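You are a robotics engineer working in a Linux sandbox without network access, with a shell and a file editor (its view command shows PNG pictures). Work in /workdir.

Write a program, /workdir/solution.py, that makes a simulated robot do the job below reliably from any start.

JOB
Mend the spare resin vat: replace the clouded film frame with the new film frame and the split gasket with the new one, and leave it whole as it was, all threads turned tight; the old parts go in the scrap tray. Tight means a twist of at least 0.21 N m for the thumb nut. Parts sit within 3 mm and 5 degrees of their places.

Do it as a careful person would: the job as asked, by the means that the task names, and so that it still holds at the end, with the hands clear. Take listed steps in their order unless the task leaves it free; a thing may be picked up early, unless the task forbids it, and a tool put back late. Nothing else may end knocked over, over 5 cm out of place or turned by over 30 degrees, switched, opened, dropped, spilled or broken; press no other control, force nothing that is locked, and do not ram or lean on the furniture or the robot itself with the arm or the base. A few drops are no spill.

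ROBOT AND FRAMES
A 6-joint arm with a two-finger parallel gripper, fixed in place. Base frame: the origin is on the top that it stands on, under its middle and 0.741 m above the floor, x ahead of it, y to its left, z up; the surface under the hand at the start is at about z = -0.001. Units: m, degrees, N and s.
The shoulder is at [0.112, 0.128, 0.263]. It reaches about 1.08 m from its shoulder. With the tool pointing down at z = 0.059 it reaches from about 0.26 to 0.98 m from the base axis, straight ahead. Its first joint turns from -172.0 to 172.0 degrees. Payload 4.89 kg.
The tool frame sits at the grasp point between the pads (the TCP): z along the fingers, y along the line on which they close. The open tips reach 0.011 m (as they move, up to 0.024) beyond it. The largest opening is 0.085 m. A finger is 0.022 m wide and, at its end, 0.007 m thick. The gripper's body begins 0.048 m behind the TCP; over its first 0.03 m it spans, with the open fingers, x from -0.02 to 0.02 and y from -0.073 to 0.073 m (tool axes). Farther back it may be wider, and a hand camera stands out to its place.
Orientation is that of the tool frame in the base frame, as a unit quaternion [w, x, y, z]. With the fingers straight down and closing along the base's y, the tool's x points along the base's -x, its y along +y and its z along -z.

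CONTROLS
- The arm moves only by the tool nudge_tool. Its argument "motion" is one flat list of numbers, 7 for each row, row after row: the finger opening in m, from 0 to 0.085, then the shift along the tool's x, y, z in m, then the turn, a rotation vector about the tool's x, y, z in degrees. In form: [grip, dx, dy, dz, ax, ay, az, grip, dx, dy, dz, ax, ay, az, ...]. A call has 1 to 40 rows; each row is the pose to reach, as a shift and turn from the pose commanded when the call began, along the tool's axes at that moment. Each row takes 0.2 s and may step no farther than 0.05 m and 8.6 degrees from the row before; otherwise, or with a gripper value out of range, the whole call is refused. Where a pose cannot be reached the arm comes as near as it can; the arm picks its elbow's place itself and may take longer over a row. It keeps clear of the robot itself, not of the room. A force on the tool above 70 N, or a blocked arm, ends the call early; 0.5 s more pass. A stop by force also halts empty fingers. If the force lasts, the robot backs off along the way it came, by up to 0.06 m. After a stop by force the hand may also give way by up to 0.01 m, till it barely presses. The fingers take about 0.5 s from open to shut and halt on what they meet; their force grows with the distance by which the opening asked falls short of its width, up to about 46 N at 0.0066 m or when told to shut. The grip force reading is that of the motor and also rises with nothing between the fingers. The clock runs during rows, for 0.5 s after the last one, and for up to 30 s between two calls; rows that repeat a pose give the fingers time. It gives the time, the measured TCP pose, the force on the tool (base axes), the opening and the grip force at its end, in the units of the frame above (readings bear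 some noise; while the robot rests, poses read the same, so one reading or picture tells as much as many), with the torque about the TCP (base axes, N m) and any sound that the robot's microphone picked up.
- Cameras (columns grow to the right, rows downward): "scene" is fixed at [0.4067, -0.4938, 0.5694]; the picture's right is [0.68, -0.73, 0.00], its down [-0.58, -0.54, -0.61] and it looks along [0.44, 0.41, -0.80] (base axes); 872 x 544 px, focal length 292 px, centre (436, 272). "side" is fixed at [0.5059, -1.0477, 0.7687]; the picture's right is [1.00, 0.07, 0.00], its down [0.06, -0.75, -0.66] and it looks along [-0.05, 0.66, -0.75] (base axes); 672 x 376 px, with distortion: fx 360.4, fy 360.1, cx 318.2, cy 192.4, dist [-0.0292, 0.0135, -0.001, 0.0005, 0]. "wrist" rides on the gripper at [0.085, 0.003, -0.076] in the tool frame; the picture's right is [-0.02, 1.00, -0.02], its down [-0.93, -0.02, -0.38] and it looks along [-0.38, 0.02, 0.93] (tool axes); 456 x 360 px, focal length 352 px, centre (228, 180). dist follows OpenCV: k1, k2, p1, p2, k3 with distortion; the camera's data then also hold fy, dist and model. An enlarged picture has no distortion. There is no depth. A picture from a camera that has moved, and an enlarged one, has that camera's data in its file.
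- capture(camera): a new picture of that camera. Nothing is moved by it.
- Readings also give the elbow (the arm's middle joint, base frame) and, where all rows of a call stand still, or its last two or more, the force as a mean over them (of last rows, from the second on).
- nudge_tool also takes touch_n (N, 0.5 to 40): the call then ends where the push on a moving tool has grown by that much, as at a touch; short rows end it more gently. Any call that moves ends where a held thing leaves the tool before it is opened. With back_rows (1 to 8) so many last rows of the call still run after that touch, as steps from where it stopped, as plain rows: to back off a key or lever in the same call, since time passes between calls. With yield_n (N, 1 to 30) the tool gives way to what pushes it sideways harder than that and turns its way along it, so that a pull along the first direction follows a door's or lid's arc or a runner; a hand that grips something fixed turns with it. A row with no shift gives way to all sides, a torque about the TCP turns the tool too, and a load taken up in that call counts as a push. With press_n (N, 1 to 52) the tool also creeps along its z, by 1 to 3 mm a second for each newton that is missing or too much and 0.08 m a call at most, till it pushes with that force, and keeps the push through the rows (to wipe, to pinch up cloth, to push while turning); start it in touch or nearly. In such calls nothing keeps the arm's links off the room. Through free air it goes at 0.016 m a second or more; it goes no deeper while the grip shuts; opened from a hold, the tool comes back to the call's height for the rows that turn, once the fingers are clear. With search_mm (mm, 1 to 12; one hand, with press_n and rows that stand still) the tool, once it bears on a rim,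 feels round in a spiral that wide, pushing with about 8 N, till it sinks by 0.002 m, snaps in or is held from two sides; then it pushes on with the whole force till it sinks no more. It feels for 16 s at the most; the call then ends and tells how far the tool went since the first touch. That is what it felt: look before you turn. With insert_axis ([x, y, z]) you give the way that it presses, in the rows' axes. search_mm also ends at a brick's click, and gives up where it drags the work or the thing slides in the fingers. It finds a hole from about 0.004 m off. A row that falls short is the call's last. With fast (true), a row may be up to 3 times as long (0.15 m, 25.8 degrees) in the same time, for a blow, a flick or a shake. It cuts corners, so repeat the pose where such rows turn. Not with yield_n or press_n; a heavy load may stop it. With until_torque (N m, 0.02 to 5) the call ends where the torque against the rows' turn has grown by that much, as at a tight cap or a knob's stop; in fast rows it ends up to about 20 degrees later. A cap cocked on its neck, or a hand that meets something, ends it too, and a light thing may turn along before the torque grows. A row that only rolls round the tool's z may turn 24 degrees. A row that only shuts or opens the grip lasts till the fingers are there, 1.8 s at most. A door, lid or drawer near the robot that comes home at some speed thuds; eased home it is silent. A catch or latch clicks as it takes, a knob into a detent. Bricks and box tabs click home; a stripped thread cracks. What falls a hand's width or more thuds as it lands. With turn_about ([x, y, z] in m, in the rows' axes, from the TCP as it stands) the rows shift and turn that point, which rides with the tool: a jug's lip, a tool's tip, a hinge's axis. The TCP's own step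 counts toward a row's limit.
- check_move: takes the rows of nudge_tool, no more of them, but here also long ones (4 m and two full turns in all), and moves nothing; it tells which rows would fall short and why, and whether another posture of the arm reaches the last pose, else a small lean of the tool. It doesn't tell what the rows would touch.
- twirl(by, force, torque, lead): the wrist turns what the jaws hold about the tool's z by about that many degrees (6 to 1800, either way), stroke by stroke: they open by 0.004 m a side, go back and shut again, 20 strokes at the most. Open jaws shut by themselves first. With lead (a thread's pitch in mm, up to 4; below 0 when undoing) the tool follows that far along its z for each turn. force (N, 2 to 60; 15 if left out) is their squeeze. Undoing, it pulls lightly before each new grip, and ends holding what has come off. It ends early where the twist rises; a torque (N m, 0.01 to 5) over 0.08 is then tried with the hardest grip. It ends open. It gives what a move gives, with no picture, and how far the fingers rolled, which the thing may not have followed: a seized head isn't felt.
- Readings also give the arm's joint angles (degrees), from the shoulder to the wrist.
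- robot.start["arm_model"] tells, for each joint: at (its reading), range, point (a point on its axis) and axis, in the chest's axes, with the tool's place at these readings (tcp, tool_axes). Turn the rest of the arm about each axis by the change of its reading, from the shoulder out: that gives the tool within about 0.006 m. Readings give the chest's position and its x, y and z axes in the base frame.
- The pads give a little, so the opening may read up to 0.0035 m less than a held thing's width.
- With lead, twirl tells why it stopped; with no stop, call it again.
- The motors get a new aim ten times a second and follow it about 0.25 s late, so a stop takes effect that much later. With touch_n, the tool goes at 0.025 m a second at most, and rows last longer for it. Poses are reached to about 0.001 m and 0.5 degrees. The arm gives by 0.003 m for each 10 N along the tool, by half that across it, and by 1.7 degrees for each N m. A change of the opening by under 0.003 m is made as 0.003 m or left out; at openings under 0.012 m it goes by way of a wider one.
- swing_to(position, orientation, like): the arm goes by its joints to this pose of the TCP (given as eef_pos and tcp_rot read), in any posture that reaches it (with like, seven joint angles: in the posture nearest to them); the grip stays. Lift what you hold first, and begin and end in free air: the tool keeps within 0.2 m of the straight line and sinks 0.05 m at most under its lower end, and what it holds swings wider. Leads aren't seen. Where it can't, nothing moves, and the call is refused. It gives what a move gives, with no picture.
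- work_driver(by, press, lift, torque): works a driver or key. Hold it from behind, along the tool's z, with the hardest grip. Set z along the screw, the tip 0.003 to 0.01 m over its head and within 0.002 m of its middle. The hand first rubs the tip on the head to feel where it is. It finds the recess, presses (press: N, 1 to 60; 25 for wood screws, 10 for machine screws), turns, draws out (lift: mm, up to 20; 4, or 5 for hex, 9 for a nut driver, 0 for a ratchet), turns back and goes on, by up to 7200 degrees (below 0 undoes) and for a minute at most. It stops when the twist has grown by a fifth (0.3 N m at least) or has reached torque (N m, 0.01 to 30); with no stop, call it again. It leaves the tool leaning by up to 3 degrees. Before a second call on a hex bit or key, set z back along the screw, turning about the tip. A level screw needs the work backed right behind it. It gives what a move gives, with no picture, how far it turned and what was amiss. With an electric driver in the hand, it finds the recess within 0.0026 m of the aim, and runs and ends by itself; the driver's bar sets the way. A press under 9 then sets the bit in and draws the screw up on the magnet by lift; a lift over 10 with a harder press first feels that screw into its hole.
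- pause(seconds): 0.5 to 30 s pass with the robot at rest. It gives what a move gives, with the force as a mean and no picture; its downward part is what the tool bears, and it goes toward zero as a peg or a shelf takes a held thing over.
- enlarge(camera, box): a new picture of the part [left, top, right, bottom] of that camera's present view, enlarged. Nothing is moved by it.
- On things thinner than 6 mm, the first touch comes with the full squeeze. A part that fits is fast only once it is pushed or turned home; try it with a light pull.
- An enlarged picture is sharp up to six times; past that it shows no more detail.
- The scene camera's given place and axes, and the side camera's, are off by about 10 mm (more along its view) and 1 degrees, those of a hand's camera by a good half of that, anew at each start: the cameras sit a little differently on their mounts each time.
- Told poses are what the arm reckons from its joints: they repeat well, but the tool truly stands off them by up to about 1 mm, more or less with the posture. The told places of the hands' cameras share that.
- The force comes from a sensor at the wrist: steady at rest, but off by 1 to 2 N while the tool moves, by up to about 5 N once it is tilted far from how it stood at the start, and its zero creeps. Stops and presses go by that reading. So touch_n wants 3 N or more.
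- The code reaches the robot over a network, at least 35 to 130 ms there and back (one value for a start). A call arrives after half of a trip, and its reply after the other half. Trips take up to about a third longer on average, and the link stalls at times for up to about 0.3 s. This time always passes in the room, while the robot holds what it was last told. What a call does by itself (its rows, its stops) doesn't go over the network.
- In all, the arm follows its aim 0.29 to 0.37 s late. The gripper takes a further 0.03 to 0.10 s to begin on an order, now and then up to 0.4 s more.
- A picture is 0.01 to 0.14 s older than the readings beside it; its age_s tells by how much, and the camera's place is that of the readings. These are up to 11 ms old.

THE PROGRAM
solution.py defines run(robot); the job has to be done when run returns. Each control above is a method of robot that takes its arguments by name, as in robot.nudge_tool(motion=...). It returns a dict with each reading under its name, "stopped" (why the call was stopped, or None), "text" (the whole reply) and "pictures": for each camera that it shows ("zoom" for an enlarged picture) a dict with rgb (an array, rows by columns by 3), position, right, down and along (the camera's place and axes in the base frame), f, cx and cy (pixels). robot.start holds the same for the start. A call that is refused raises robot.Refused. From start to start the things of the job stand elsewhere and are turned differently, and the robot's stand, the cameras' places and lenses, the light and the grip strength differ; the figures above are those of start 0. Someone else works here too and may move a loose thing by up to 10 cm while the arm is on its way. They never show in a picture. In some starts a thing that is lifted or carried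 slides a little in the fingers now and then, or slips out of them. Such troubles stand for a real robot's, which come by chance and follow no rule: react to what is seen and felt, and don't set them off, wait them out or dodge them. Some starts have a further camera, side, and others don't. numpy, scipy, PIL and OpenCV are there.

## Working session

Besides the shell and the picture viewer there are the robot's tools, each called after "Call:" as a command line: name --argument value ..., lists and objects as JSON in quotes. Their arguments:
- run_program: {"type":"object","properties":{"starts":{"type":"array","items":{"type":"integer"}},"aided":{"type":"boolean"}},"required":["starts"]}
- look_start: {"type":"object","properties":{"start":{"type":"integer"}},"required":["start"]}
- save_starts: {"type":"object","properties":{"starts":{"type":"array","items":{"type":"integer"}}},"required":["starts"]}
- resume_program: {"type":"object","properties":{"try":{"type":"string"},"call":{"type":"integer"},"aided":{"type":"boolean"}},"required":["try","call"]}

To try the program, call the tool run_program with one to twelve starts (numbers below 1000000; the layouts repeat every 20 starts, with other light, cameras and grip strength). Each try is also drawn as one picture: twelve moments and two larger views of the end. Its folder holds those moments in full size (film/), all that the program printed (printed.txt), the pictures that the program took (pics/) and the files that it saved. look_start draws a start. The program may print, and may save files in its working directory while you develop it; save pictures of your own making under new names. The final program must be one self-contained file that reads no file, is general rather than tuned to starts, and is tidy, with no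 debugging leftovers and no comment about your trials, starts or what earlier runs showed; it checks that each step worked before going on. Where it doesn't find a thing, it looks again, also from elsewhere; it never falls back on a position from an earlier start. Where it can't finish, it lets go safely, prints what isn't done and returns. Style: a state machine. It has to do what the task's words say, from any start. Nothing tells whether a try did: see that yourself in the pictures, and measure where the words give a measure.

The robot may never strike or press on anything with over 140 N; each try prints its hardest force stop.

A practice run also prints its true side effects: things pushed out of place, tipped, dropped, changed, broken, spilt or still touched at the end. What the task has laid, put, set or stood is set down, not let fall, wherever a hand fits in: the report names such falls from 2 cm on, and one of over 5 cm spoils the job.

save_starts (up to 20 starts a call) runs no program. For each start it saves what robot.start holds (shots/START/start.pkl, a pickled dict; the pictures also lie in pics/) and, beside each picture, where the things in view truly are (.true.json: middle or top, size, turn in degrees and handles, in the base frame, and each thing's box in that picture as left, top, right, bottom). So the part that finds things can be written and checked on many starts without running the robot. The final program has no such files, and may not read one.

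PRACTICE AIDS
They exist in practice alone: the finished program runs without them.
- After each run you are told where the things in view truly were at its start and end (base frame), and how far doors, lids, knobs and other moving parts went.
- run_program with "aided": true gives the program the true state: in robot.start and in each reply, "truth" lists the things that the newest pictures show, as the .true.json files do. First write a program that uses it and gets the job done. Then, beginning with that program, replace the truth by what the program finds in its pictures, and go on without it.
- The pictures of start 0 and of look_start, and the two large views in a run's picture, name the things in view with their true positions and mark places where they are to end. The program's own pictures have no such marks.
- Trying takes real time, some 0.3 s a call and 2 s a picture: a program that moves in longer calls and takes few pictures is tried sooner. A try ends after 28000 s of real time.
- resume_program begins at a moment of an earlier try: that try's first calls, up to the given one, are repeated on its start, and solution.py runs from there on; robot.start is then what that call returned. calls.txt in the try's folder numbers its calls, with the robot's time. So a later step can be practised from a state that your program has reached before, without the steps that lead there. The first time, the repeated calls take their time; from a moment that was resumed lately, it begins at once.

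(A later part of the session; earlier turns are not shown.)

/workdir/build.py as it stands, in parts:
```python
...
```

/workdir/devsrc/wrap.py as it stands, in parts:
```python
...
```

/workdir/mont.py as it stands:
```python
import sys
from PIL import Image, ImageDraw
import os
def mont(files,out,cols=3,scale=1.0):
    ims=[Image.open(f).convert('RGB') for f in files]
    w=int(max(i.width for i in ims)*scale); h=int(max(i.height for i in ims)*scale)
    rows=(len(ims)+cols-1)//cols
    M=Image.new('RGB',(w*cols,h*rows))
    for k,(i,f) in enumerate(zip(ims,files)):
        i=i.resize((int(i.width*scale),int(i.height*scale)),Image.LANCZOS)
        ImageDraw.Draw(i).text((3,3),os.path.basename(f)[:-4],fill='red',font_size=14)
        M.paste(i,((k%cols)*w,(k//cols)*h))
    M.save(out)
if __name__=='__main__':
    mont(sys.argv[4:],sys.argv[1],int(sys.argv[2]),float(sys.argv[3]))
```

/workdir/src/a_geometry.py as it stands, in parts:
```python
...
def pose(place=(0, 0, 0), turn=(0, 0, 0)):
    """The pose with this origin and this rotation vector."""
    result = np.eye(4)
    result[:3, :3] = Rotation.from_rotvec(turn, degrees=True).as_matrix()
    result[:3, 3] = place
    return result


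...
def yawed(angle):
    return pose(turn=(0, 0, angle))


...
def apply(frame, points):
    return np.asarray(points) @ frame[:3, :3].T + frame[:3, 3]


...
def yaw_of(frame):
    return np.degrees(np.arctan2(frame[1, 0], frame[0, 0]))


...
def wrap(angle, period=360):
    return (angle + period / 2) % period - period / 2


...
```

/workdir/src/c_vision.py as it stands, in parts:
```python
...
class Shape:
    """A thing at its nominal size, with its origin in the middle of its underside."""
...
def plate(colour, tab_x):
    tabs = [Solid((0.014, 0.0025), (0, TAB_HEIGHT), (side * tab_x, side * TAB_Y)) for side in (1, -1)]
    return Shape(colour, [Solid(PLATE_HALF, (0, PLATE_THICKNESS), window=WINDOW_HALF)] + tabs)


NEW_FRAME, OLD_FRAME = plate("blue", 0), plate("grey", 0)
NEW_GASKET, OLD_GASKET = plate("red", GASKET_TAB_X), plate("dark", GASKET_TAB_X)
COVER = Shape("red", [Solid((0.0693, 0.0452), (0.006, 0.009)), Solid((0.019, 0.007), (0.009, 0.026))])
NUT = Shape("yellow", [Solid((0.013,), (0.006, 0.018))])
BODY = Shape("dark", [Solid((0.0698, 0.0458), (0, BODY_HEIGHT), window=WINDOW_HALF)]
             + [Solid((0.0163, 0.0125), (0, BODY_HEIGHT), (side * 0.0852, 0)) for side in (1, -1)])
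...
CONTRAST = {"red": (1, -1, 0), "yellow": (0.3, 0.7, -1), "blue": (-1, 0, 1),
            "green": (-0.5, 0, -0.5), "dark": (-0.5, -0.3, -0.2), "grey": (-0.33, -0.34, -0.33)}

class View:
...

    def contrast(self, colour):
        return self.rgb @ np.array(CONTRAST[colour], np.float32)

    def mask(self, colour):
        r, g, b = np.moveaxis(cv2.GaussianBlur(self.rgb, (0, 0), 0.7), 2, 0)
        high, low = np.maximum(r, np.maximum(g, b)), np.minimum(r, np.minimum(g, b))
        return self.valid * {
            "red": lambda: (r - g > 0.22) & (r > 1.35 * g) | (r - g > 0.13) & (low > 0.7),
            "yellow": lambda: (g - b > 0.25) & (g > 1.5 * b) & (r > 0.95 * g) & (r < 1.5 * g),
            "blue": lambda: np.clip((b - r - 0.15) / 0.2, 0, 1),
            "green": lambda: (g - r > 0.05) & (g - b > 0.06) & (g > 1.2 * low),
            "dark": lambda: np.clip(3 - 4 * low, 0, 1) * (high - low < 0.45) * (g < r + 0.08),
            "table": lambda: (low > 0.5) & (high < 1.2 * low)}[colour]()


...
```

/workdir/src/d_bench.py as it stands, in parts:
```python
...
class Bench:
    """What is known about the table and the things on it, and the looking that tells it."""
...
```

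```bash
        runs, _ = ndimage.label(gaps >= min(0.012, np.median(gaps) - 0.001))
        return rolls[runs == 1 + np.argmax(np.bincount(runs)[1:])][[0, -1]]

    def regrip(self, nut, roll):
        """Open, roll the wrist and take the nut again."""
        arm, width = self.arm, self.bench.scale * nut.thickness
        arm.grip(width + 0.011)
        arm.roll_to(roll)
        arm.opening = 0
        arm.go(pose((nut.place[:3, 3] - arm.aim[:3, 3]) * (1, 1, 0)) @ arm.aim)
        if abs(arm.width - width) > 0.003:
            raise Setback("the fingers lost the thumb nut")

    def on_thread(self):
        """Tell by a light pull whether the gripped nut is on its thread."""
        arm, start = self.arm, self.arm.aim
        before = arm.force()[2]
        arm.go(raised(start, 0.0025))
        if before - arm.force()[2] < 2.5:
            return False
        arm.go(start)
        return True

    def unscrew(self, nut):
        low, high = self.swing()
        for _ in range(int(12 * 360 / (high - low))):
            self.regrip(nut, high)
            self.arm.roll_to(low, THREAD_PITCH)
            if not self.on_thread():
                return
        raise Setback("the thumb nut does not come off")

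    def screw_down(self, nut):
        low, high = self.swing()
        for _ in range(int(12 * 360 / (high - low))):
            self.regrip(nut, low)
            if self.arm.roll_to(high, THREAD_PITCH, until_torque=0.15) and self.tighten(nut, low, high):
                return
        raise Setback("the thumb nut does not get tight")

    def tighten(self, nut, low, high):
        """Turn a seated nut in small steps. Returns whether the twist got as high as wanted."""
        self.regrip(nut, low)
        self.arm.force()
        slack = self.arm.twist
        for roll in np.arange(low + 10, high, 10):
            self.arm.roll_to(roll, THREAD_PITCH, 5)
            if self.arm.twist - slack > TIGHT:
                return True
        return False


# ---------------------------------------------------------------------------- job

class Job:
    """The state machine. A state that meets a setback tidies up, and is entered again."""

    ATTEMPTS = 5

    def __init__(self, robot):
        self.robot = robot
        self.arm = Arm(robot)
        self.bench = bench = Bench(robot, self.arm)
        self.hand = Hand(self.arm, bench)
        self.home = None
        self.states = [
            ("look the bench over", self.survey),
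            ("take the cover off", self.take_off, bench.cover),
            ("stand the vat free", self.free_vat, bench.body),
            ("take the first nut off", self.take_off, bench.nuts[0]),
            ("take the second nut off", self.take_off, bench.nuts[1]),
            ("take the body off", self.take_off, bench.body),
            ("scrap the split gasket", self.scrap, bench.old_gasket, 1),
            ("scrap the clouded frame", self.scrap, bench.old_frame, -1),
            ("free the new parts", self.free_vat, bench.carrier),
            ("fit the new frame", self.put_on, bench.new_frame),
            ("fit the new gasket", self.put_on, bench.new_gasket),
            ("fit the body", self.put_on, bench.body),
            ("tighten the first nut", self.screw_on, bench.nuts[0]),
            ("tighten the second nut", self.screw_on, bench.nuts[1]),
            ("put the vat back", self.return_vat),
            ("fit the cover", self.put_on, bench.cover)]
        self.state = 0

    def run(self):
        failures = 0
        while self.state < len(self.states):
            _, action, *arguments = self.states[self.state]
            try:
                if failures:
                    self.recover()
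                action(*arguments)
                self.state, failures = self.state + 1, 0
            except (Setback, Impasse, self.robot.Refused) as trouble:
                failures += 1
                if failures == self.ATTEMPTS or isinstance(trouble, Impasse):
                    self.give_up(trouble)
                    return
        print("The vat is mended.")

    def recover(self):
        """Get the hand empty and clear; a part that is still held is laid on the table."""
        hand, part = self.hand, self.hand.held
        if part:
            place = self.arm.pose @ inverse(hand.grip)
            part.place = self.bench.flat(place)
        if hand.holding():
            hand.held = None
            hand.lift(part, hand.grip)
            hand.set_down(hand.plan(part, self.parking(part), [(0, hand.grip)])[1])
        else:
            hand.let_go()

    def give_up(self, trouble):
        for last_resort in (self.recover, self.hand.let_go):
            try:
                last_resort()
                break
            except (Setback, self.robot.Refused):
                continue
        print(f"Stopped: {trouble}. Not done: {', '.join(s[0] for s in self.states[self.state:])}.")

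    # -- where things can go

    def workable(self, carrier):
        """Whether the arm can turn both nuts of a vat that stands there."""
        return all(min(self.arm.strain(self.hand.aloft(self.bench.seat(nut, carrier)) @ grip)
                       for _, grip in self.hand.grips(nut)) < 1 for nut in self.bench.nuts)

    def work_place(self):
        """Where the vat has to go to be worked on, or None if it can stay."""
        bench = self.bench
        if not bench.trapped() and self.workable(bench.carrier.place):
            return None
        loose = [part for part in bench.parts if part not in bench.stack]
        places = bench.free_places(bench.carrier, loose, 0.018, (0, 15, -15, 30, -30))
        return next((place for _, place in places if self.workable(place)), None)

    def parking(self, part):
        bench = self.bench
        others = [other for other in bench.parts if other is not part]
        for place in (self.work_place(), self.home):
            if place is not None:
                others += [replace(bench.carrier, place=at) for at in line(bench.flat(bench.carrier.place), place)]
        if part.shape.round:
            return bench.free_places(part, others, 0.045, (0, 120, 240))
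        return bench.free_places(part, others, 0.03, (0, 20, -20, 40, -40, 65, -65, 90))

    # -- the states

    def survey(self):
        self.arm.opening = WIDE_OPEN
        self.arm.go(within_reach(raised(self.arm.aim, max(0, 0.42 - self.arm.aim[2, 3]))))
        self.bench.survey()

    def take_off(self, part):
        bench, hand = self.bench, self.hand
        if part in bench.stack:
            bench.find_vat()
        if part not in bench.stack or part in bench.nuts:
            bench.find(part)
        grip, goal = hand.plan(part, self.parking(part))
        hand.take(part, grip)
        if part in bench.nuts and part in bench.stack:
            hand.unscrew(part)
            part.place = self.arm.aim @ inverse(grip)
            grip, goal = hand.plan(part, self.parking(part), [(0, grip)])
        hand.lift(part, grip)
        hand.set_down(goal)

    def free_vat(self, handle):
        bench = self.bench
        goal = self.work_place()
        if goal is not None:
            bench.find_vat()
            if self.home is None:
                self.home = bench.flat(bench.carrier.place)
            trapped = bench.trapped()
            self.hand.drag(handle, goal)
            bench.find_vat()
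            for part in trapped:
                bench.find(part)
        if not self.workable(bench.carrier.place):
            raise Setback("the vat is out of reach")
        if handle is bench.carrier and bench.trapped():
            raise Setback(f"the {bench.trapped()[0].name} is stuck under the carrier")

    def scrap(self, part, side):
        bench, hand = self.bench, self.hand
        bench.find_tray()
        bench.find_vat() if part in bench.stack else bench.find(part)
        slot = bench.tray @ pose((0, side * 0.0615 * bench.scale, 0.003))
        options = []
        for turn in (0, 180):
            inner_tab = tuple(apply(yawed(turn + 90 + 90 * side), part.hold))
            options += [(hand.grips(part, [inner_tab]), slot @ yawed(turn))]
        grip, goal = hand.plan(part, [(0, slot), (0, slot @ yawed(180))], near=bench.tray)
        hand.take(part, grip)
        hand.lift(part, grip)
        hand.set_down(goal)

    def fetch(self, part):
        """Pick a loose part up. Returns the pose in which it is to go on the vat."""
        bench, hand = self.bench, self.hand
        bench.find_vat()
        bench.find(part)
        turns = range(0, 360, 90 if part.shape.round else 180)
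        grip, goal = hand.plan(part, [(3 * (turn > 0 and not part.shape.round), bench.seat(part) @ yawed(turn))
                                      for turn in turns])
        hand.take(part, grip)
        hand.lift(part, grip)
        return goal

    def put_on(self, part):
        bench = self.bench
        self.hand.insert(self.fetch(part), 0.003 if part is bench.cover else 0.012)
        self.hand.let_go()
        bench.find(part)
        if bench.off_seat(part) > 0.004:
            raise Setback(f"the {part.name} is not in its seat")
        bench.stack.append(part)

    def screw_on(self, nut):
        bench, hand = self.bench, self.hand
        if nut in bench.stack:
            bench.find_vat()
            bench.find(nut)
            hand.take(nut, hand.plan(nut, [(0, nut.place)])[0])
        else:
            hand.insert(raised(self.fetch(nut), 0.007 * bench.scale), 0.003)
            nut.place = self.arm.pose @ inverse(hand.grip)
            if not hand.on_thread():
                raise Setback("the thumb nut does not take the thread")
            hand.held = None
            bench.stack.append(nut)
        hand.screw_down(nut)
        hand.let_go()

    def return_vat(self):
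        bench = self.bench
        if self.home is not None and np.abs(apply(self.home, FEET) - apply(bench.carrier.place, FEET)).max() > 0.03:
            bench.find_vat()
            self.hand.drag(bench.body, self.home)
            bench.find_vat()


def run(robot):
    Job(robot).run()
E
python3 - <<'E'
p='/workdir/src/e_job.py'; s=open(p).read()
a=s.index("        options = []\n        for turn in (0, 180):\n            inner_tab"); b=s.index("        grip, goal = hand.plan(part, [(0, slot)")
s=s[:a]+s[b:]
s=s.replace('''    def plan(self, part, goals, grips=None):
        """The grip and the goal, out of (cost, pose) options, that suit the arm best."""''','''    def plan(self, part, goals, grips=None, near=None):
        """The grip and the goal, out of (cost, pose) options, that suit the arm best.

        With near, the fingers should end close to that place.
        """''')
s=s.replace('''        options = [(cost + extra + strain(goal, grip), grip, goal) for cost, grip in grips for extra, goal in goals]''','''        options = [(cost + extra + strain(goal, grip) + (0 if near is None else 40 * apart(goal @ grip, near)),
                    grip, goal) for cost, grip in grips for extra, goal in goals]''')
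open(p,'w').write(s)
p='/workdir/src/a_geometry.py'; s=open(p).read()
s=s.replace("import dataclass\n","import dataclass, replace\n"); open(p,'w').write(s)
E
mkdir -p devsrc && cat > devsrc/wrap.py <<'E'


# ===== development wrapper (not part of the final program)
import pickle, base64, time, traceback, io
np.set_printoptions(suppress=True, precision=4, linewidth=200)
_L = open('log.txt', 'w', buffering=1); _T = {}; _S = {'n': CALL0, 'clock': 0}
def log(*a): print(f"[{_S['n']} {_S['clock']:.0f}s]", *a, file=_L)
def _p(f): return None if f is None else f"({f[0,3]*1000:.1f},{f[1,3]*1000:.1f},{f[2,3]*1000:.1f} y{yaw_of(f):.1f} t{min(tilt_of(f),180-tilt_of(f)):.1f})"
class Spy:
    def __init__(s, r): s._r = r; s.start = r.start; s.Refused = r.Refused
    def __getattr__(s, k):
        f = getattr(s._r, k)
        def g(**kw):
            _S['n'] += 1
            try: r = f(**kw)
            except s._r.Refused as e: log('REFUSED', k, e); raise
            _S['clock'] = r.get('clock', _S['clock'])
            if r.get('truth') and k == 'capture':
                for n in {t['name'] for t in r['truth']}: _T[n] = [t for t in r['truth'] if t['name'] == n]
            if k in ('nudge_tool', 'pause'):
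                o = {a: b for a, b in kw.items() if a not in ('motion', 'insert_axis')}
                extra = [l for l in r['text'].split('\n') if l.split(':')[0] not in ('clock','eef_pos','tcp_rot','contact_force','mean force','wrist_torque','width','grip_force','joint angles','elbow','chest position','chest axes') and not l.startswith('stopped')]
                log('    .', k[0], len(kw.get('motion', ())) // 7, o or '', r['eef_pos'], 'j6', r['joint angles'][-1], 'F', r.get('mean force', r['contact_force']), 'T', r['wrist_torque'], 'w', r['width'], (r['stopped'] or '')[:70], ' '.join(extra)[:200])
            if k == 'check_move' and r.get('would fall short'): log('    short', str(r['would fall short'])[:160])
            return r
        return g
_N = {'carrier': 'vat carrier', 'clouded frame': 'clouded film frame', 'new frame': 'new film frame'}
def _err(b, part):
    ts = [t for t in _T.get(_N.get(part.name, part.name), []) if 'centre' in t]
    if not ts: return ''
    c = apply(part.place, (0, 0, b.scale * part.shape.height / 2)); t = min(ts, key=lambda t: np.linalg.norm(c - t['centre']))
    return f"ERR {((c - t['centre']) * 1000).round(1)} yaw {wrap(yaw_of(part.place) - t['yaw'], 180):.1f} truetilt {t['tilt']}"
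def _hook(cls, name, after=None, before=None):
    f = getattr(cls, name) if isinstance(cls, type) else globals()[name]
    def g(*a, **k):
        if before: before(*a)
        try: r = f(*a, **k)
        except (Setback, Impasse) as e:
            if cls is Job: log('SETBACK', name, e); _S.setdefault('sb', []).append(f"{_S['n']}:{str(e)[:50]}")
            raise
        if after: after(r, *a)
        return r
    g.__name__ = name
    if isinstance(cls, type): setattr(cls, name, g)
    else: globals()[name] = g
_CL = {c.__name__: c for c in (Job, Arm, Bench, Hand, Part, Shape, Solid, View)}
_SH = {k: v for k, v in list(globals().items()) if isinstance(v, Shape)}
class _P(pickle.Pickler):
    def persistent_id(s, o):
        if isinstance(o, Spy): return 'robot'
        if isinstance(o, type) and _CL.get(o.__name__) is o: return o.__name__
        if isinstance(o, Shape): return [k for k, v in _SH.items() if v is o][0]
def _state(job, *a):
    log('STATE', job.states[job.state][0]); _P(open(f"state_{_S['n']}.pkl", 'wb')).dump(job)
for _n in ('survey', 'take_off', 'free_vat', 'scrap', 'put_on', 'screw_on', 'return_vat', 'inspect'):
    if hasattr(Job, _n): _hook(Job, _n, before=_state)
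_hook(Job, 'recover', before=lambda *a: log('RECOVER'))
_hook(Bench, 'find', lambda r, b, p: log(' found', p.name, _p(p.place), _err(b, p)))
_hook(Bench, 'find_tray', lambda r, b: log(' tray', _p(b.tray), _T.get('scrap tray')))
_hook(Bench, 'survey', lambda r, b: log(' survey s', round(b.scale, 4), 'table', round(b.table, 4), 'E', _p(b.mount_error), 'leaflet', len(b.leaflet) and b.leaflet.mean(0), [(t['centre'], t['size']) for t in _T.get('leaflet', [])], [(t['size'], t['foot_top_z']) for t in _T.get('new gasket', [])], *[f"\n      {p.name} {_p(p.place)} {_err(b, p)}" for p in (b.carrier, b.cover, *b.spares)]))
_hook(Hand, 'plan', lambda r, h, p, *a: log(' plan', p.name, 'grip', _p(r[0]), 'goal', _p(r[1]), 'strain', [round(h.arm.strain(x @ r[0]), 2) for x in (p.place, r[1])]))
_hook(Hand, 'swing', lambda r, h: log(' swing', r))
_hook(None, 'fit', lambda r, sh, s, f, vs, *a: log('   fit', sh.colour, len(vs), _p(r[0]), 'scale', r[1][:2], 'sup', round(r[3], 2)))
_hook(None, 'spot', lambda r, sh, *a: log('   spot', sh.colour, [(round(float(x), 2), _p(f)) for x, f in r[:2]]))
def run(robot):
    spy = Spy(robot)
    class U(pickle.Unpickler):
        def persistent_load(s, k): return spy if k == 'robot' else _CL.get(k) or _SH[k]
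    try:
        job = U(io.BytesIO(base64.b64decode(RESUME))).load() if RESUME else Job(spy)
        if STOP: job.states = job.states[:STOP]
        EXTRA(job)
    except Exception:
        log(traceback.format_exc()); print(traceback.format_exc()[-400:])
    print(_S.get('sb', ''))
E
cat > build.py <<'E'
"""build.py final | build.py [stop=N] [resume=runs/X/state_N.pkl] [extra=file]"""
import sys,glob,base64,zlib
a=dict(x.split('=') for x in sys.argv[1:] if '=' in x)
s=''.join(open(f).read() for f in sorted(glob.glob('/workdir/src/*.py')))
if 'final' not in sys.argv:
    r=a.get('resume'); n=int(r.split('_')[-1][:-4]) if r else 0
    s+=f"\n\nSTOP={a.get('stop',0)}; CALL0={n}\nRESUME={base64.b64encode(open(r,'rb').read()) if r else None!r}\n"
    s+=open(a['extra']).read() if 'extra' in a else "def EXTRA(job): job.run()\n"
    s+=open('/workdir/devsrc/wrap.py').read()
open('/workdir/solution.py','w').write(s); compile(s,'solution.py','exec'); print(len(s.split('\n')),'lines')
E
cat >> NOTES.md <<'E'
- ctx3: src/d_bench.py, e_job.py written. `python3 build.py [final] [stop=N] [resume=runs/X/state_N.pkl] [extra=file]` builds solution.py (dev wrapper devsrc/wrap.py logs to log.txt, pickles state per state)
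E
python3 build.py stop=3
```

```text
1368 lines
```

Call:
run_program --starts '[10,3]' --aided true

```text
start 10: the program ran to its end; ended at 97 s after 95 calls; force stops 0; side effects: none; picture: runs/025_start10/film.png
truly, at the start (base frame, m): vat carrier middle [0.589, 0.155, 0.028], turned 39.0 degrees; new film frame middle [0.348, 0.106, 0.008], turned 25.0 degrees; new gasket middle [0.285, 0.242, 0.008], turned 25.0 degrees; vat body middle [0.589, 0.155, 0.03], turned 39.0 degrees; dust cover middle [0.589, 0.155, 0.054], turned 39.0 degrees; thumb nut middle [0.52, 0.099, 0.056], turned 39.0 degrees; thumb nut middle [0.659, 0.211, 0.056], turned -10.0 degrees; clouded film frame middle [0.589, 0.155, 0.019], turned 39.0 degrees; split gasket middle [0.589, 0.155, 0.022], turned 39.0 degrees; scrap tray top [0.841, 0.317, 0.002], turned 11.0 degrees
truly, at the end (base frame, m): vat carrier middle [0.589, 0.155, 0.028], turned 39.0 degrees; new film frame middle [0.348, 0.106, 0.008], turned 25.0 degrees; new gasket middle [0.285, 0.242, 0.008], turned 25.0 degrees; vat body middle [0.589, 0.155, 0.03], turned 39.0 degrees; dust cover middle [0.508, 0.265, 0.011], turned 39.0 degrees; thumb nut middle [0.52, 0.099, 0.056], turned 39.0 degrees; thumb nut middle [0.659, 0.211, 0.056], turned -10.0 degrees; clouded film frame middle [0.589, 0.155, 0.019], turned 39.0 degrees; split gasket middle [0.589, 0.155, 0.022], turned 39.0 degrees; scrap tray top [0.841, 0.317, 0.002], turned 11.0 degrees; leaflet middle [0.52, 0.593, 0.135], turned 15.0 degrees; scrap tray middle [0.841, 0.317, 0.012], turned 11.0 degrees
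The vat is mended.

start 3: the program ran to its end; ended at 269 s after 249 calls; force stops 0; side effects: none; picture: runs/025_start3/film.png
truly, at the start (base frame, m): vat carrier middle [0.518, 0.028, 0.03], turned 10.0 degrees; new film frame middle [0.372, 0.051, 0.009], turned 3.0 degrees; new gasket middle [0.363, 0.201, 0.009], turned 3.0 degrees; vat body middle [0.518, 0.028, 0.032], turned 10.0 degrees; dust cover middle [0.518, 0.028, 0.056], turned 10.0 degrees; thumb nut middle [0.428, 0.013, 0.06], turned 167.0 degrees; thumb nut middle [0.608, 0.044, 0.059], turned -29.0 degrees; clouded film frame middle [0.518, 0.028, 0.02], turned 10.0 degrees; split gasket middle [0.518, 0.028, 0.023], turned 10.0 degrees; scrap tray top [0.879, 0.179, 0.002], turned 4.0 degrees; leaflet middle [0.431, 0.396, 0.138], turned -2.0 degrees
truly, at the end (base frame, m): vat carrier middle [0.518, 0.028, 0.03], turned 10.0 degrees; new film frame middle [0.372, 0.051, 0.009], turned 3.0 degrees; new gasket middle [0.363, 0.201, 0.009], turned 3.0 degrees; vat body middle [0.518, 0.028, 0.032], turned 10.0 degrees; dust cover middle [0.573, 0.179, 0.011], turned 10.0 degrees; thumb nut middle [0.428, 0.013, 0.06], turned 167.0 degrees; thumb nut middle [0.608, 0.044, 0.059], turned -29.0 degrees; clouded film frame middle [0.518, 0.028, 0.02], turned 10.0 degrees; split gasket middle [0.518, 0.028, 0.023], turned 10.0 degrees; scrap tray top [0.879, 0.179, 0.002], turned 4.0 degrees
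Stopped: the vat body is not to be seen. Not done: stand the vat free.
['89:stopped in row 8: the held thing left the tool; th', '135:the vat body is not to be seen', '163:the vat body is not to be seen', '191:the vat body is not to be seen', '219:the vat body is not to be seen', '247:the vat body is not to be seen']
```

```bash
cd /workdir && grep -v "    \. " runs/025_start10/log.txt | cut -c1-230; sed -n '/survey s/,$p' runs/025_start3/log.txt | cut -c1-200 | head -90
```

```text
[0 0s] STATE look the bench over
[2 1s]    spot red [(0.9, '(580.0,176.0,40.0 y40.0 t0.0)'), (0.38, '(236.0,252.0,40.0 y116.0 t0.0)')]
[3 1s]    spot red [(0.96, '(596.0,152.0,40.0 y40.0 t0.0)'), (0.41, '(408.0,264.0,40.0 y116.0 t0.0)')]
[7 6s]    spot red [(0.95, '(584.0,152.0,40.0 y40.0 t0.0)')]
[43 36s]    spot red [(0.9, '(588.0,156.0,40.0 y40.0 t0.0)')]
[60 52s]    fit red 16 (588.5,154.6,41.5 y38.7 t0.4) scale [0.9974 0.9974] sup 1.0
[77 69s]    fit red 20 (588.7,154.6,39.7 y38.7 t0.2) scale [0.9986 0.9986] sup 1.0
[77 69s]    spot blue [(0.91, '(348.6,106.5,-1.4 y24.0 t0.0)'), (0.3, '(496.6,170.5,-1.4 y24.0 t0.0)')]
[77 69s]    fit blue 20 (346.4,105.1,-2.9 y24.7 t0.0) scale [0.9986 0.9986] sup 0.85
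[77 69s]    spot red [(0.93, '(284.6,242.5,-1.4 y24.0 t0.0)'), (0.3, '(136.6,174.5,-1.4 y24.0 t0.0)')]
[77 69s]    fit red 20 (284.3,242.1,-2.0 y24.6 t0.0) scale [0.9986 0.9986] sup 0.96
[77 69s]    spot green [(0.76, '(840.6,310.5,-2.9 y12.0 t0.0)')]
[77 69s]  survey s 0.9986 table -0.0029 E (3.7,-0.4,5.9 y0.1 t0.3) leaflet [0.5025 0.5601 0.1386] [([0.52, 0.593, 0.135], [0.435, 0.199, 0.275])] [([0.203, 0.117, 0.021], [-0.002, 0.019])] 
      carrier (588.6,154.5,-2.9 y38.7 t0.0) ERR [-0.4 -0.5 -0.4] yaw -0.3 truetilt 0 
      dust cover (588.6,154.5,40.1 y38.7 t0.0) ERR [-0.4 -0.5 -0.9] yaw -0.3 truetilt 0 
      new frame (346.4,105.1,-2.9 y24.7 t0.0) ERR [-1.6 -0.9 -0.4] yaw -0.3 truetilt 0 
      new gasket (284.3,242.1,-2.9 y24.6 t0.0) ERR [-0.7  0.1 -0.4] yaw -0.4 truetilt 0
[77 69s] STATE take the cover off
[81 73s]    spot red [(0.98, '(588.6,154.5,40.1 y40.0 t0.0)')]
[81 73s]    fit red 1 (588.9,154.7,40.1 y38.7 t0.0) scale [0.9986 0.9986] sup 1.0
[81 73s]  found dust cover (588.9,154.7,40.1 y38.7 t0.0) ERR [-0.1 -0.3 -0.9] yaw -0.3 truetilt 0
[83 73s]  plan dust cover grip (-0.0,-0.0,37.0 y180.0 t0.0) goal (508.6,264.5,-2.9 y38.7 t0.0) strain [0.0, 0.0]
[95 97s] STATE stand the vat free
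[77 72s]  survey s 1.0195 table -0.0024 E (2.8,3.6,4.5 y0.3 t0.8) leaflet [0.4404 0.3677 0.1399] [([0.431, 0.396, 0.138], [0.443, 0.203, 0.28])] [([0.208, 0.12, 0.022], [-0.002, 0.019])] 
      carrier (517.8,28.6,-2.2 y9.7 t0.7) ERR [ 0.2  0.4 -1.1] yaw -0.3 truetilt 0 
      dust cover (518.3,28.4,41.6 y9.7 t0.7) ERR [ 0.5  0.3 -1.1] yaw -0.3 truetilt 0 
      new frame (372.1,50.9,-2.4 y3.5 t0.0) ERR [ 0.1 -0.1 -0.7] yaw 0.5 truetilt 0 
      new gasket (363.2,200.9,-2.4 y3.5 t0.0) ERR [ 0.2 -0.1 -0.7] yaw 0.5 truetilt 0
[77 72s] STATE take the cover off
[80 76s]     . n 4  [0.5233, 0.0217, 0.2432] j6 -113.5 F [-0.1, 0.4, -0.4] T [-0.03, -0.01, -0.03] w 0.0851  joints allow a turn about the tool's z of: [280.0, -60.0]
[81 76s]    spot red [(0.98, '(518.3,28.4,41.6 y8.0 t0.0)')]
[81 76s]    fit red 1 (518.5,28.4,41.6 y9.7 t0.7) scale [1.0195 1.0195] sup 1.0
[81 76s]  found dust cover (518.5,28.4,41.6 y9.7 t0.7) ERR [ 0.6  0.4 -1.1] yaw -0.3 truetilt 0
[83 76s]  plan dust cover grip (-0.0,-0.0,37.2 y180.0 t0.0) goal (572.8,178.6,-2.4 y9.7 t0.0) strain [0.0, 0.0]
[85 81s]     . n 14  [0.5185, 0.0283, 0.1162] j6 -23.3 F [0.0, -0.3, 0.0] T [0.04, 0.01, 0.0] w 0.0272  joints allow a turn about the tool's z of: [190.0, -150.0]
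[86 82s]     . n 1  [0.5185, 0.028, 0.1088] j6 -23.2 F [0.3, -0.8, 0.3] T [0.1, 0.03, 0.01] w 0.0272  joints allow a turn about the tool's z of: [190.0, -150.0]
[87 84s]     . n 6 {'touch_n': 6} [0.5191, 0.0281, 0.0791] j6 -23.2 F [-0.3, -0.1, 0.2] T [0.0, -0.04, 0.0] w 0.0272  joints allow a turn about the tool's z of: [190.0, -150.0]
[88 85s]     . n 1  [0.5191, 0.0281, 0.0792] j6 -23.2 F [-0.29, -0.08, 0.38] T [-0.04, -0.12, -0.01] w 0.0136  joints allow a turn about the tool's z of: [190.0, -150.0]
[89 87s]     . n 8 {'touch_n': 7} [0.5197, 0.0281, 0.1164] j6 -23.2 F [-0.4, 0.1, -0.3] T [0.0, -0.04, -0.03] w 0.0 stopped in row 8: the held thing left the tool; the commanded pose is  joints allow 
[89 87s] SETBACK take_off stopped in row 8: the held thing left the tool; the commanded pose is now the measured one
[89 87s] RECOVER
[90 88s]     . n 1  [0.5197, 0.0281, 0.1165] j6 -23.2 F [-0.17, -0.11, -0.58] T [0.06, 0.02, -0.02] w 0.0109  joints allow a turn about the tool's z of: [190.0, -150.0]
[91 89s]     . n 1  [0.5197, 0.0281, 0.1165] j6 -23.2 F [-0.11, -0.08, -0.6] T [0.01, -0.01, -0.02] w 0.0109  joints allow a turn about the tool's z of: [190.0, -150.0]
[91 89s] STATE take the cover off
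[94 93s]     . n 14  [0.5233, 0.0222, 0.2432] j6 -113.8 F [-0.2, -0.3, 0.0] T [0.03, -0.03, -0.01] w 0.0851  joints allow a turn about the tool's z of: [280.0, -60.0]
[95 93s]    spot red [(0.98, '(518.5,28.4,41.6 y12.0 t0.0)')]
[95 93s]    fit red 1 (518.9,28.5,41.6 y9.9 t0.7) scale [1.0195 1.0195] sup 1.0
[95 93s]  found dust cover (518.9,28.5,41.6 y9.9 t0.7) ERR [ 0.   0.5 -1.1] yaw -0.1 truetilt 0
[97 93s]  plan dust cover grip (-0.0,-0.0,37.2 y180.0 t0.0) goal (572.8,178.6,-2.4 y9.9 t0.0) strain [0.0, 0.0]
[99 98s]     . n 14  [0.5194, 0.0284, 0.1161] j6 -23.5 F [-0.1, -0.3, 0.1] T [0.06, 0.0, 0.02] w 0.0269  joints allow a turn about the tool's z of: [190.0, -150.0]
[100 99s]     . n 1  [0.5194, 0.0282, 0.1089] j6 -23.6 F [0.0, 0.2, 0.2] T [-0.03, 0.01, 0.0] w 0.0269  joints allow a turn about the tool's z of: [190.0, -150.0]
[101 101s]     . n 7 {'touch_n': 6} [0.5196, 0.0282, 0.0789] j6 -23.6 F [0.6, -0.4, -0.2] T [0.06, 0.1, -0.01] w 0.0269  joints allow a turn about the tool's z of: [190.0, -150.0]
[102 102s]     . n 1  [0.5196, 0.0282, 0.0788] j6 -23.1 F [0.02, -0.17, 0.3] T [-0.04, 0.03, -0.01] w 0.0136  joints allow a turn about the tool's z of: [190.0, -150.0]
[103 105s]     . n 8 {'touch_n': 7} [0.5194, 0.0282, 0.1164] j6 -23.1 F [0.5, -0.6, -1.2] T [0.09, 0.09, -0.02] w 0.0136  joints allow a turn about the tool's z of: [190.0, -150.0]
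[105 107s]     . n 7  [0.5724, 0.1793, 0.1163] j6 -5.1 F [0.4, -0.3, -0.6] T [0.03, 0.07, 0.0] w 0.0136  joints allow a turn about the tool's z of: [180.0, -170.0]
[106 112s]     . n 22 {'touch_n': 4} [0.573, 0.179, 0.0509] j6 -5.1 F [0.3, 0.0, -0.7] T [0.0, 0.06, 0.01] w 0.0136  joints allow a turn about the tool's z of: [180.0, -170.0]
[107 114s]     . n 8 {'touch_n': 4} [0.5732, 0.1791, 0.0341] j6 -5.2 F [-0.4, -0.2, 0.3] T [0.08, -0.1, 0.02] w 0.0136 stopped in row 8: the force on the tool changed by as much as was aske joints all
[108 116s]     . n 1  [0.5732, 0.1791, 0.0341] j6 -5.1 F [-0.06, -0.27, 0.03] T [0.03, 0.0, 0.01] w 0.0248  joints allow a turn about the tool's z of: [180.0, -170.0]
[109 117s]     . n 3  [0.5723, 0.179, 0.1087] j6 -5.1 F [0.2, 0.2, -0.3] T [0.0, 0.04, -0.01] w 0.0248  joints allow a turn about the tool's z of: [180.0, -170.0]
[109 117s] STATE stand the vat free
[112 122s]     . n 15  [0.512, 0.034, 0.2391] j6 67.6 F [0.6, 0.4, -0.2] T [-0.04, 0.08, 0.0] w 0.0851  joints allow a turn about the tool's z of: [100.0, -240.0]
[113 122s]    spot dark [(0.42, '(510.0,40.5,14.1 y32.0 t0.0)')]
[113 122s]    fit dark 1 (511.5,39.7,14.1 y32.7 t0.7) scale [1.0195 1.0195] sup 0.16
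[116 124s]     . n 6  [0.506, 0.0771, 0.3734] j6 73.2 F [-0.4, 0.2, -0.8] T [-0.03, -0.04, -0.03] w 0.0851  joints allow a turn about the tool's z of: [100.0, -240.0]
[120 130s]     . n 22  [0.5268, -0.0048, 0.373] j6 -88.2 F [-0.1, 0.1, 0.1] T [-0.01, 0.02, 0.02] w 0.0851  joints allow a turn about the tool's z of: [260.0, -80.0]
[121 131s]     . n 5  [0.5294, -0.021, 0.3727] j6 -118.7 F [-0.1, 0.7, -0.3] T [-0.11, 0.0, 0.0] w 0.0851  joints allow a turn about the tool's z of: [290.0, -50.0]
[122 131s]    spot dark [(0.46, '(518.0,32.5,-2.4 y32.0 t0.0)'), (0.19, '(666.0,52.5,-2.4 y28.0 t0.0)')]
[122 131s]    spot dark [(0.42, '(518.0,32.5,13.6 y28.0 t0.0)'), (0.26, '(658.0,-91.5,13.6 y8.0 t0.0)')]
[122 131s]    spot dark [(0.34, '(518.0,28.5,30.6 y176.0 t0.0)'), (0.26, '(658.0,-31.5,30.6 y144.0 t0.0)')]
[122 131s]    spot dark [(0.26, '(654.0,-31.5,47.6 y144.0 t0.0)'), (0.26, '(510.0,44.5,47.6 y12.0 t0.0)')]
[122 131s]    fit dark 2 (516.9,31.0,8.3 y31.4 t0.4) scale [1.0195 1.0195] sup 0.24
[122 131s]    fit dark 2 (518.2,31.8,14.9 y28.0 t2.9) scale [1.0195 1.0195] sup 0.25
[122 131s]    fit dark 2 (515.2,29.0,26.1 y-4.7 t2.6) scale [1.0195 1.0195] sup 0.29
[125 134s]     . n 6  [0.5349, -0.0611, 0.4978] j6 -123.1 F [-0.1, 0.0, -0.2] T [0.01, 0.02, -0.01] w 0.0851  joints allow a turn about the tool's z of: [290.0, -50.0]
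[129 140s]     . n 22  [0.5086, 0.0967, 0.4979] j6 53.0 F [-0.2, -0.2, -0.2] T [0.03, -0.04, 0.0] w 0.0851  joints allow a turn about the tool's z of: [120.0, -220.0]
[130 141s]     . n 4  [0.5008, 0.1172, 0.4977] j6 78.1 F [-0.2, -0.3, 0.1] T [0.05, -0.03, -0.02] w 0.0851  joints allow a turn about the tool's z of: [90.0, -250.0]
[134 146s]     . n 15  [0.4287, 0.0111, 0.4977] j6 -29.2 F [0.0, 0.4, -0.6] T [-0.04, 0.0, -0.02] w 0.0851  joints allow a turn about the tool's z of: [200.0, -140.0]
[135 146s]    spot dark [(0.45, '(518.0,32.5,-2.4 y32.0 t0.0)'), (0.32, '(910.0,-95.5,-2.4 y8.0 t0.0)')]
[135 146s]    spot dark [(0.42, '(518.0,32.5,13.6 y28.0 t0.0)'), (0.34, '(894.0,-91.5,13.6 y12.0 t0.0)')]
[135 146s]    spot dark [(0.35, '(518.0,32.5,30.6 y172.0 t0.0)'), (0.33, '(870.0,-91.5,30.6 y12.0 t0.0)')]
[135 146s]    spot dark [(0.32, '(850.0,-83.5,47.6 y8.0 t0.0)'), (0.3, '(510.0,44.5,47.6 y8.0 t0.0)')]
[135 146s]    fit dark 3 (515.6,31.2,7.9 y31.0 t4.8) scale [1.0195 1.0195] sup 0.28
[135 146s]    fit dark 3 (517.6,30.9,17.1 y25.5 t4.8) scale [1.0195 1.0195] sup 0.28
[135 146s]    fit dark 3 (515.8,33.0,25.7 y-5.9 t4.1) scale [1.0195 1.0195] sup 0.3
[135 146s]    fit dark 3 (925.4,-89.3,-6.7 y8.0 t5.0) scale [1.0195 1.0195] sup 0.25
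[135 146s] SETBACK free_vat the vat body is not to be seen
[135 146s] RECOVER
[136 147s]     . n 1  [0.4288, 0.0112, 0.4978] j6 -29.1 F [-0.11, 0.3, -0.19] T [-0.05, -0.02, -0.01] w 0.0851  joints allow a turn about the tool's z of: [200.0, -140.0]
[137 148s]     . n 1  [0.4288, 0.0112, 0.4978] j6 -29.1 F [-0.12, 0.29, -0.18] T [-0.06, -0.04, -0.01] w 0.0851  joints allow a turn about the tool's z of: [200.0, -140.0]
[137 148s] STATE stand the vat free
[140 152s]     . n 15  [0.5225, 0.0226, 0.2392] j6 -113.9 F [-0.5, 0.1, 0.2] T [-0.02, -0.05, -0.01] w 0.0851  joints allow a turn about the tool's z of: [280.0, -60.0]
[141 152s]    spot dark [(0.47, '(514.0,24.5,14.1 y24.0 t0.0)')]
[141 152s]    fit dark 1 (511.7,24.1,14.1 y22.4 t0.7) scale [1.0195 1.0195] sup 0.17
[144 155s]     . n 6  [0.5289, -0.02, 0.3734] j6 -118.8 F [-0.4, 0.3, -0.5] T [-0.06, -0.03, -0.02] w 0.0851  joints allow a turn about the tool's z of: [290.0, -50.0]
[148 160s]     . n 22  [0.5102, 0.0658, 0.3727] j6 49.1 F [0.0, -0.4, -0.3] T [0.06, -0.01, 0.0] w 0.0851  joints allow a turn about the tool's z of: [120.0, -220.0]
[149 162s]     . n 4  [0.5062, 0.0781, 0.3735] j6 73.0 F [0.3, -0.4, 0.0] T [0.07, 0.05, -0.01] w 0.0851  joints allow a turn about the tool's z of: [100.0, -240.0]
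[150 162s]    spot dark [(0.45, '(518.0,32.5,-2.4 y32.0 t0.0)'), (0.19, '(666.0,52.5,-2.4 y28.0 t0.0)')]
[150 162s]    spot dark [(0.42, '(518.0,32.5,13.6 y28.0 t0.0)'), (0.27, '(658.0,-91.5,13.6 y8.0 t0.0)')]
[150 162s]    spot dark [(0.34, '(518.0,32.5,30.6 y176.0 t0.0)'), (0.27, '(658.0,-31.5,30.6 y144.0 t0.0)')]
[150 162s]    spot dark [(0.28, '(654.0,-31.5,47.6 y144.0 t0.0)'), (0.25, '(510.0,44.5,47.6 y12.0 t0.0)')]
[150 162s]    fit dark 2 (518.3,30.2,9.2 y31.1 t3.3) scale [1.0195 1.0195] sup 0.23
[150 162s]    fit dark 2 (517.7,32.1,14.4 y27.8 t1.9) scale [1.0195 1.0195] sup 0.24
[150 162s]    fit dark 2 (516.2,31.3,30.6 y-2.9 t4.0) scale [1.0195 1.0195] sup 0.31
[153 165s]     . n 6  [0.5004, 0.1179, 0.4977] j6 78.2 F [0.0, -0.6, -0.1] T [0.06, 0.0, -0.02] w 0.0851  joints allow a turn about the tool's z of: [90.0, -250.0]
[157 170s]     . n 22  [0.5345, -0.0376, 0.4979] j6 -98.2 F [-0.2, 0.6, 0.1] T [-0.08, 0.02, -0.02] w 0.0851  joints allow a turn about the tool's z of: [270.0, -70.0]
[158 172s]     . n 4  [0.5349, -0.0605, 0.4974] j6 -123.6 F [0.0, 0.6, -0.2] T [-0.07, 0.03, 0.0] w 0.0851  joints allow a turn about the tool's z of: [290.0, -50.0]
[162 176s]     . n 15  [0.4287, 0.0113, 0.4973] j6 -29.5 F [0.0, -0.2, -0.1] T [0.04, 0.01, 0.0] w 0.0851  joints allow a turn about the tool's z of: [200.0, -140.0]
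[163 176s]    spot dark [(0.45, '(518.0,32.5,-2.4 y32.0 t0.0)'), (0.35, '(910.0,-91.5,-2.4 y8.0 t0.0)')]
[163 176s]    spot dark [(0.42, '(518.0,32.5,13.6 y28.0 t0.0)'), (0.34, '(890.0,-91.5,13.6 y12.0 t0.0)')]
[163 176s]    spot dark [(0.36, '(518.0,32.5,30.6 y172.0 t0.0)'), (0.34, '(870.0,-83.5,30.6 y8.0 t0.0)')]
[163 176s]    spot dark [(0.33, '(850.0,-83.5,47.6 y8.0 t0.0)'), (0.3, '(510.0,44.5,47.6 y8.0 t0.0)')]
[163 176s]    fit dark 3 (516.2,30.7,10.5 y30.1 t2.9) scale [1.0195 1.0195] sup 0.27
[163 176s]    fit dark 3 (518.8,31.8,19.0 y26.0 t4.2) scale [1.0195 1.0195] sup 0.29
```

```bash
cd /workdir && sed -i "s/and not l.startswith('stopped')/and not l.startswith(('stopped', 'joints allow'))/" devsrc/wrap.py && python3 mont.py tmp/m.png 3 1.0 runs/025_start3/pics/{113,141,117}_wrist.png
```

```text
Traceback (most recent call last):
  File "/workdir/mont.py", line 15, in <module>
    mont(sys.argv[4:],sys.argv[1],int(sys.argv[2]),float(sys.argv[3]))
    ~~~~^^^^^^^^^^^^^^^^^^^^^^^^^^^^^^^^^^^^^^^^^^^^^^^^^^^^^^^^^^^^^^
  File "/workdir/mont.py", line 5, in mont
    ims=[Image.open(f).convert('RGB') for f in files]
         ~~~~~~~~~~^^^
FileNotFoundError: [Errno 2] No such file or directory: 'runs/025_start3/pics/113_wrist.png'
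```

View /workdir/tmp/m.png

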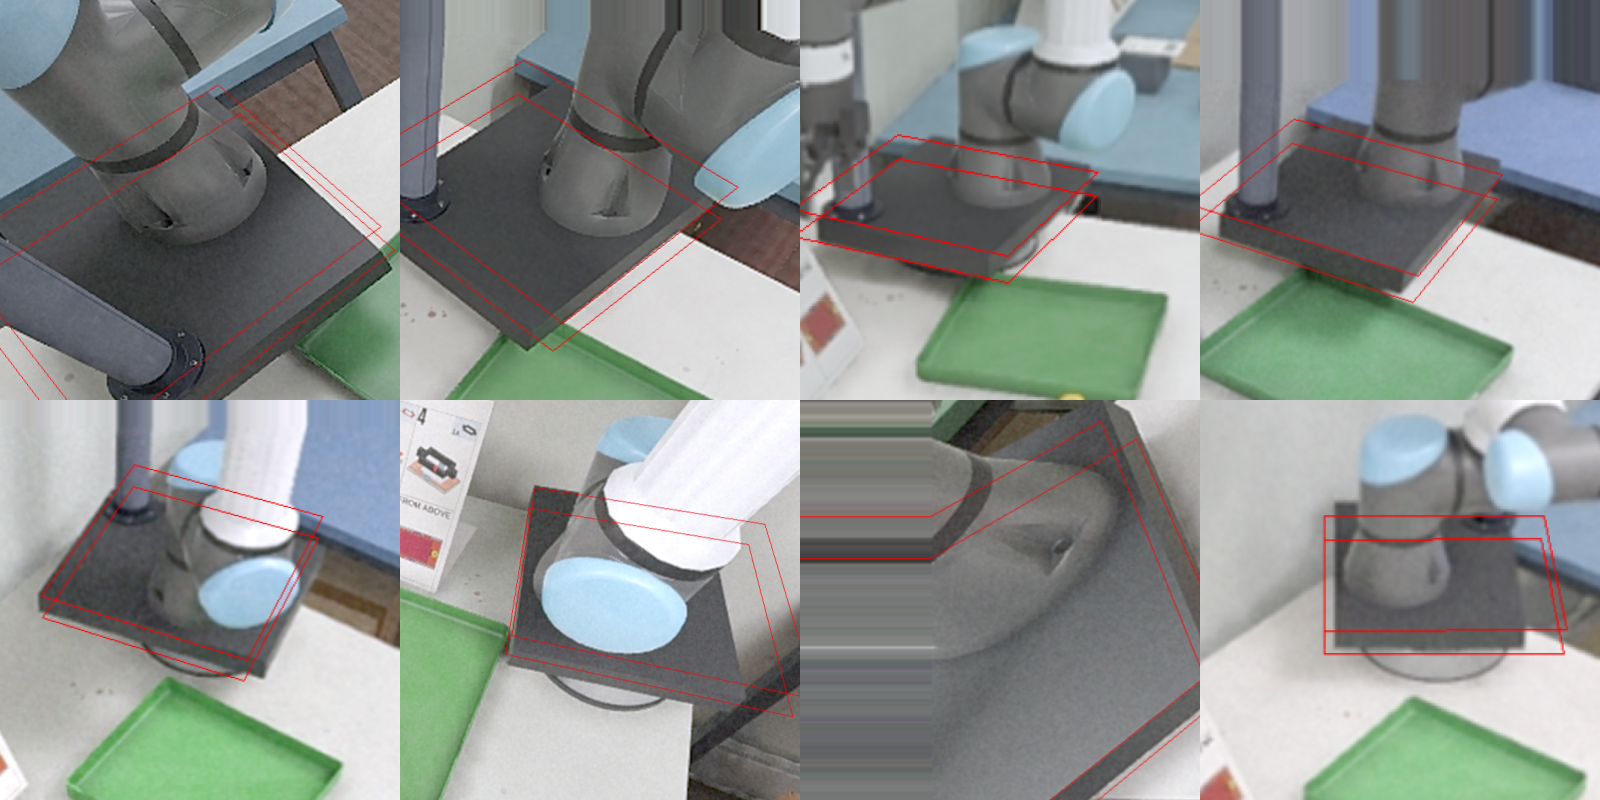

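```bash
cd /workdir && ls runs/025_start3/pics/*.png | xargs -n1 basename | tr '\n' ' '; sed -n '1,3p;110,115p' runs/025_start3/calls.txt | cut -c1-120
```

```text
000_scene.png 000_side.png 000_wrist.png 002_scene.png 003_side.png 008_wrist.png 011_wrist.png 015_wrist.png 018_wrist.png 021_wrist.png 025_wrist.png 028_wrist.png 031_wrist.png 035_wrist.png 038_wrist.png 041_wrist.png 045_wrist.png 048_wrist.png 053_wrist.png 057_wrist.png 063_wrist.png 067_wrist.png 073_wrist.png 077_wrist.png 083_wrist.png 087_wrist.png 092_wrist.png 109_wrist.png 131_wrist.png 135_wrist.png 141_wrist.png 145_wrist.png 151_wrist.png 155_wrist.png 162_wrist.png 166_wrist.png 172_wrist.png 177_wrist.png 182_wrist.png 187_wrist.png 193_wrist.png 197_wrist.png 203_wrist.png 207_wrist.png 213_wrist.png 218_wrist.png 224_wrist.png 228_wrist.png 234_wrist.png 238_wrist.png 243_wrist.png 248_wrist.png 254_wrist.png 259_wrist.png 264_wrist.png 268_wrist.png 274_wrist.png 278_wrist.png 1 1.5 s nudge_tool
2 1.6 s capture
3 2.4 s capture
110 117.3 s check_move
111 117.4 s check_move
112 121.5 s nudge_tool
113 121.7 s capture
114 121.9 s check_move
115 122.1 s check_move
```

```bash
cd /workdir && df -h . | tail -1 && python3 mont.py tmp/m.png 3 1.0 runs/025_start3/pics/{131,162,135}_wrist.png
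```

```text
/dev/vda        252G  2.1G   80G   3% /
```

View /workdir/tmp/m.png

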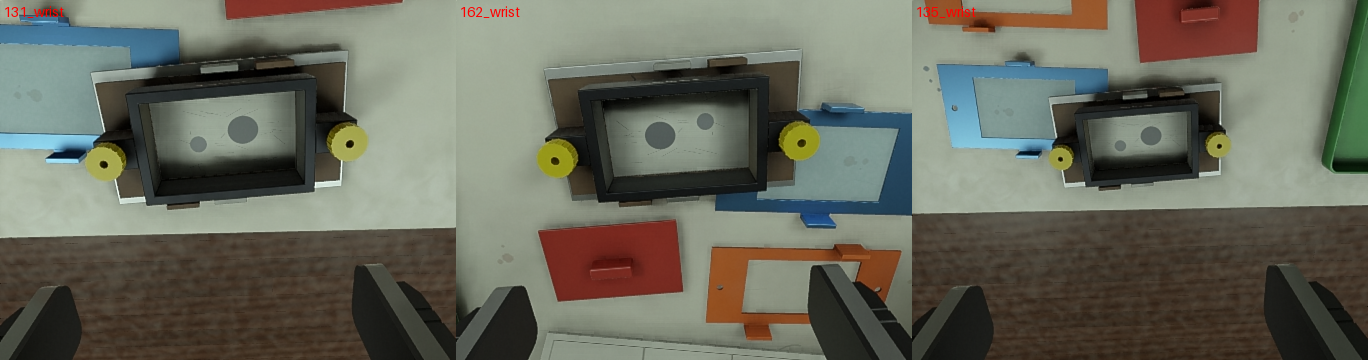

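```bash
cd /workdir && python3 - <<'E'
p='src/c_vision.py'; s=open(p).read()
s=s.replace('BODY = Shape("dark"','BODY = Shape("black"').replace('plate("dark"','plate("brown"')
s=s.replace('"dark": (-0.5, -0.3, -0.2)','"brown": (-0.2, -0.3, -0.5)')
s=s.replace('''    def contrast(self, colour):
''','''    def contrast(self, colour):
        if colour == "black":
            return -0.3 * np.log(self.rgb[..., 0] + 0.1)
''')
s=s.replace('''            "dark": lambda: np.clip(3 - 4 * low, 0, 1) * (high - low < 0.45) * (g < r + 0.08),''','''            "brown": lambda: np.clip(3 - 4 * low, 0, 1) * (high - low < 0.45) * (g < r + 0.02),
            "black": lambda: np.clip(np.log(0.65 / (high + 0.01)) / 1.2, 0, 1),''')
open(p,'w').write(s)
p='devsrc/wrap.py'; s=open(p).read()
s=s.replace('''def run(robot):''','''_match = Bench.match
def _m(b, part, views, radius, heights, free=()):
    r = _match(b, part, views, radius, heights, free)
    ts = [t for t in _T.get(_N.get(part.name, part.name), []) if 'centre' in t]
    c = apply(part.place, (0, 0, b.scale * part.shape.height / 2)); t = min(ts, key=lambda t: np.linalg.norm(c - t['centre'])) if ts else None
    pickle.dump(dict(i=b.parts.index(part), places=[p.place for p in b.parts], stack=[b.parts.index(p) for p in b.stack], scale=b.scale, table=b.table, radius=radius, heights=heights, free=free, truth=t,
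        views=[(v.rgb.astype(np.float16), v.valid.astype(np.uint8), v.frame, v.lens) for v in views]), open(f"case_{_S['n']}.pkl", 'wb'))
    if CHEAT and t and not free and np.linalg.norm(c - t['centre']) < 0.02 and (r is None or np.linalg.norm((apply(r, (0, 0, b.scale * part.shape.height / 2)) - t['centre'])[:2]) > 0.004):
        log('CHEAT', part.name); _S.setdefault('sb', []).append(f"{_S['n']}:CHEAT {part.name}")
        return pose((t['centre'] - c) * [1, 1, 0]) @ part.place @ yawed(0 if part.shape.round else wrap(t['yaw'] - yaw_of(part.place), 180))
    return r
Bench.match = _m
def run(robot):''')
open(p,'w').write(s)
p='build.py'; s=open(p).read()
s=s.replace("CALL0={n}","CALL0={n}; CHEAT={a.get('cheat',0)}"); open(p,'w').write(s)
E
python3 build.py cheat=1
```

```text
1383 lines
```

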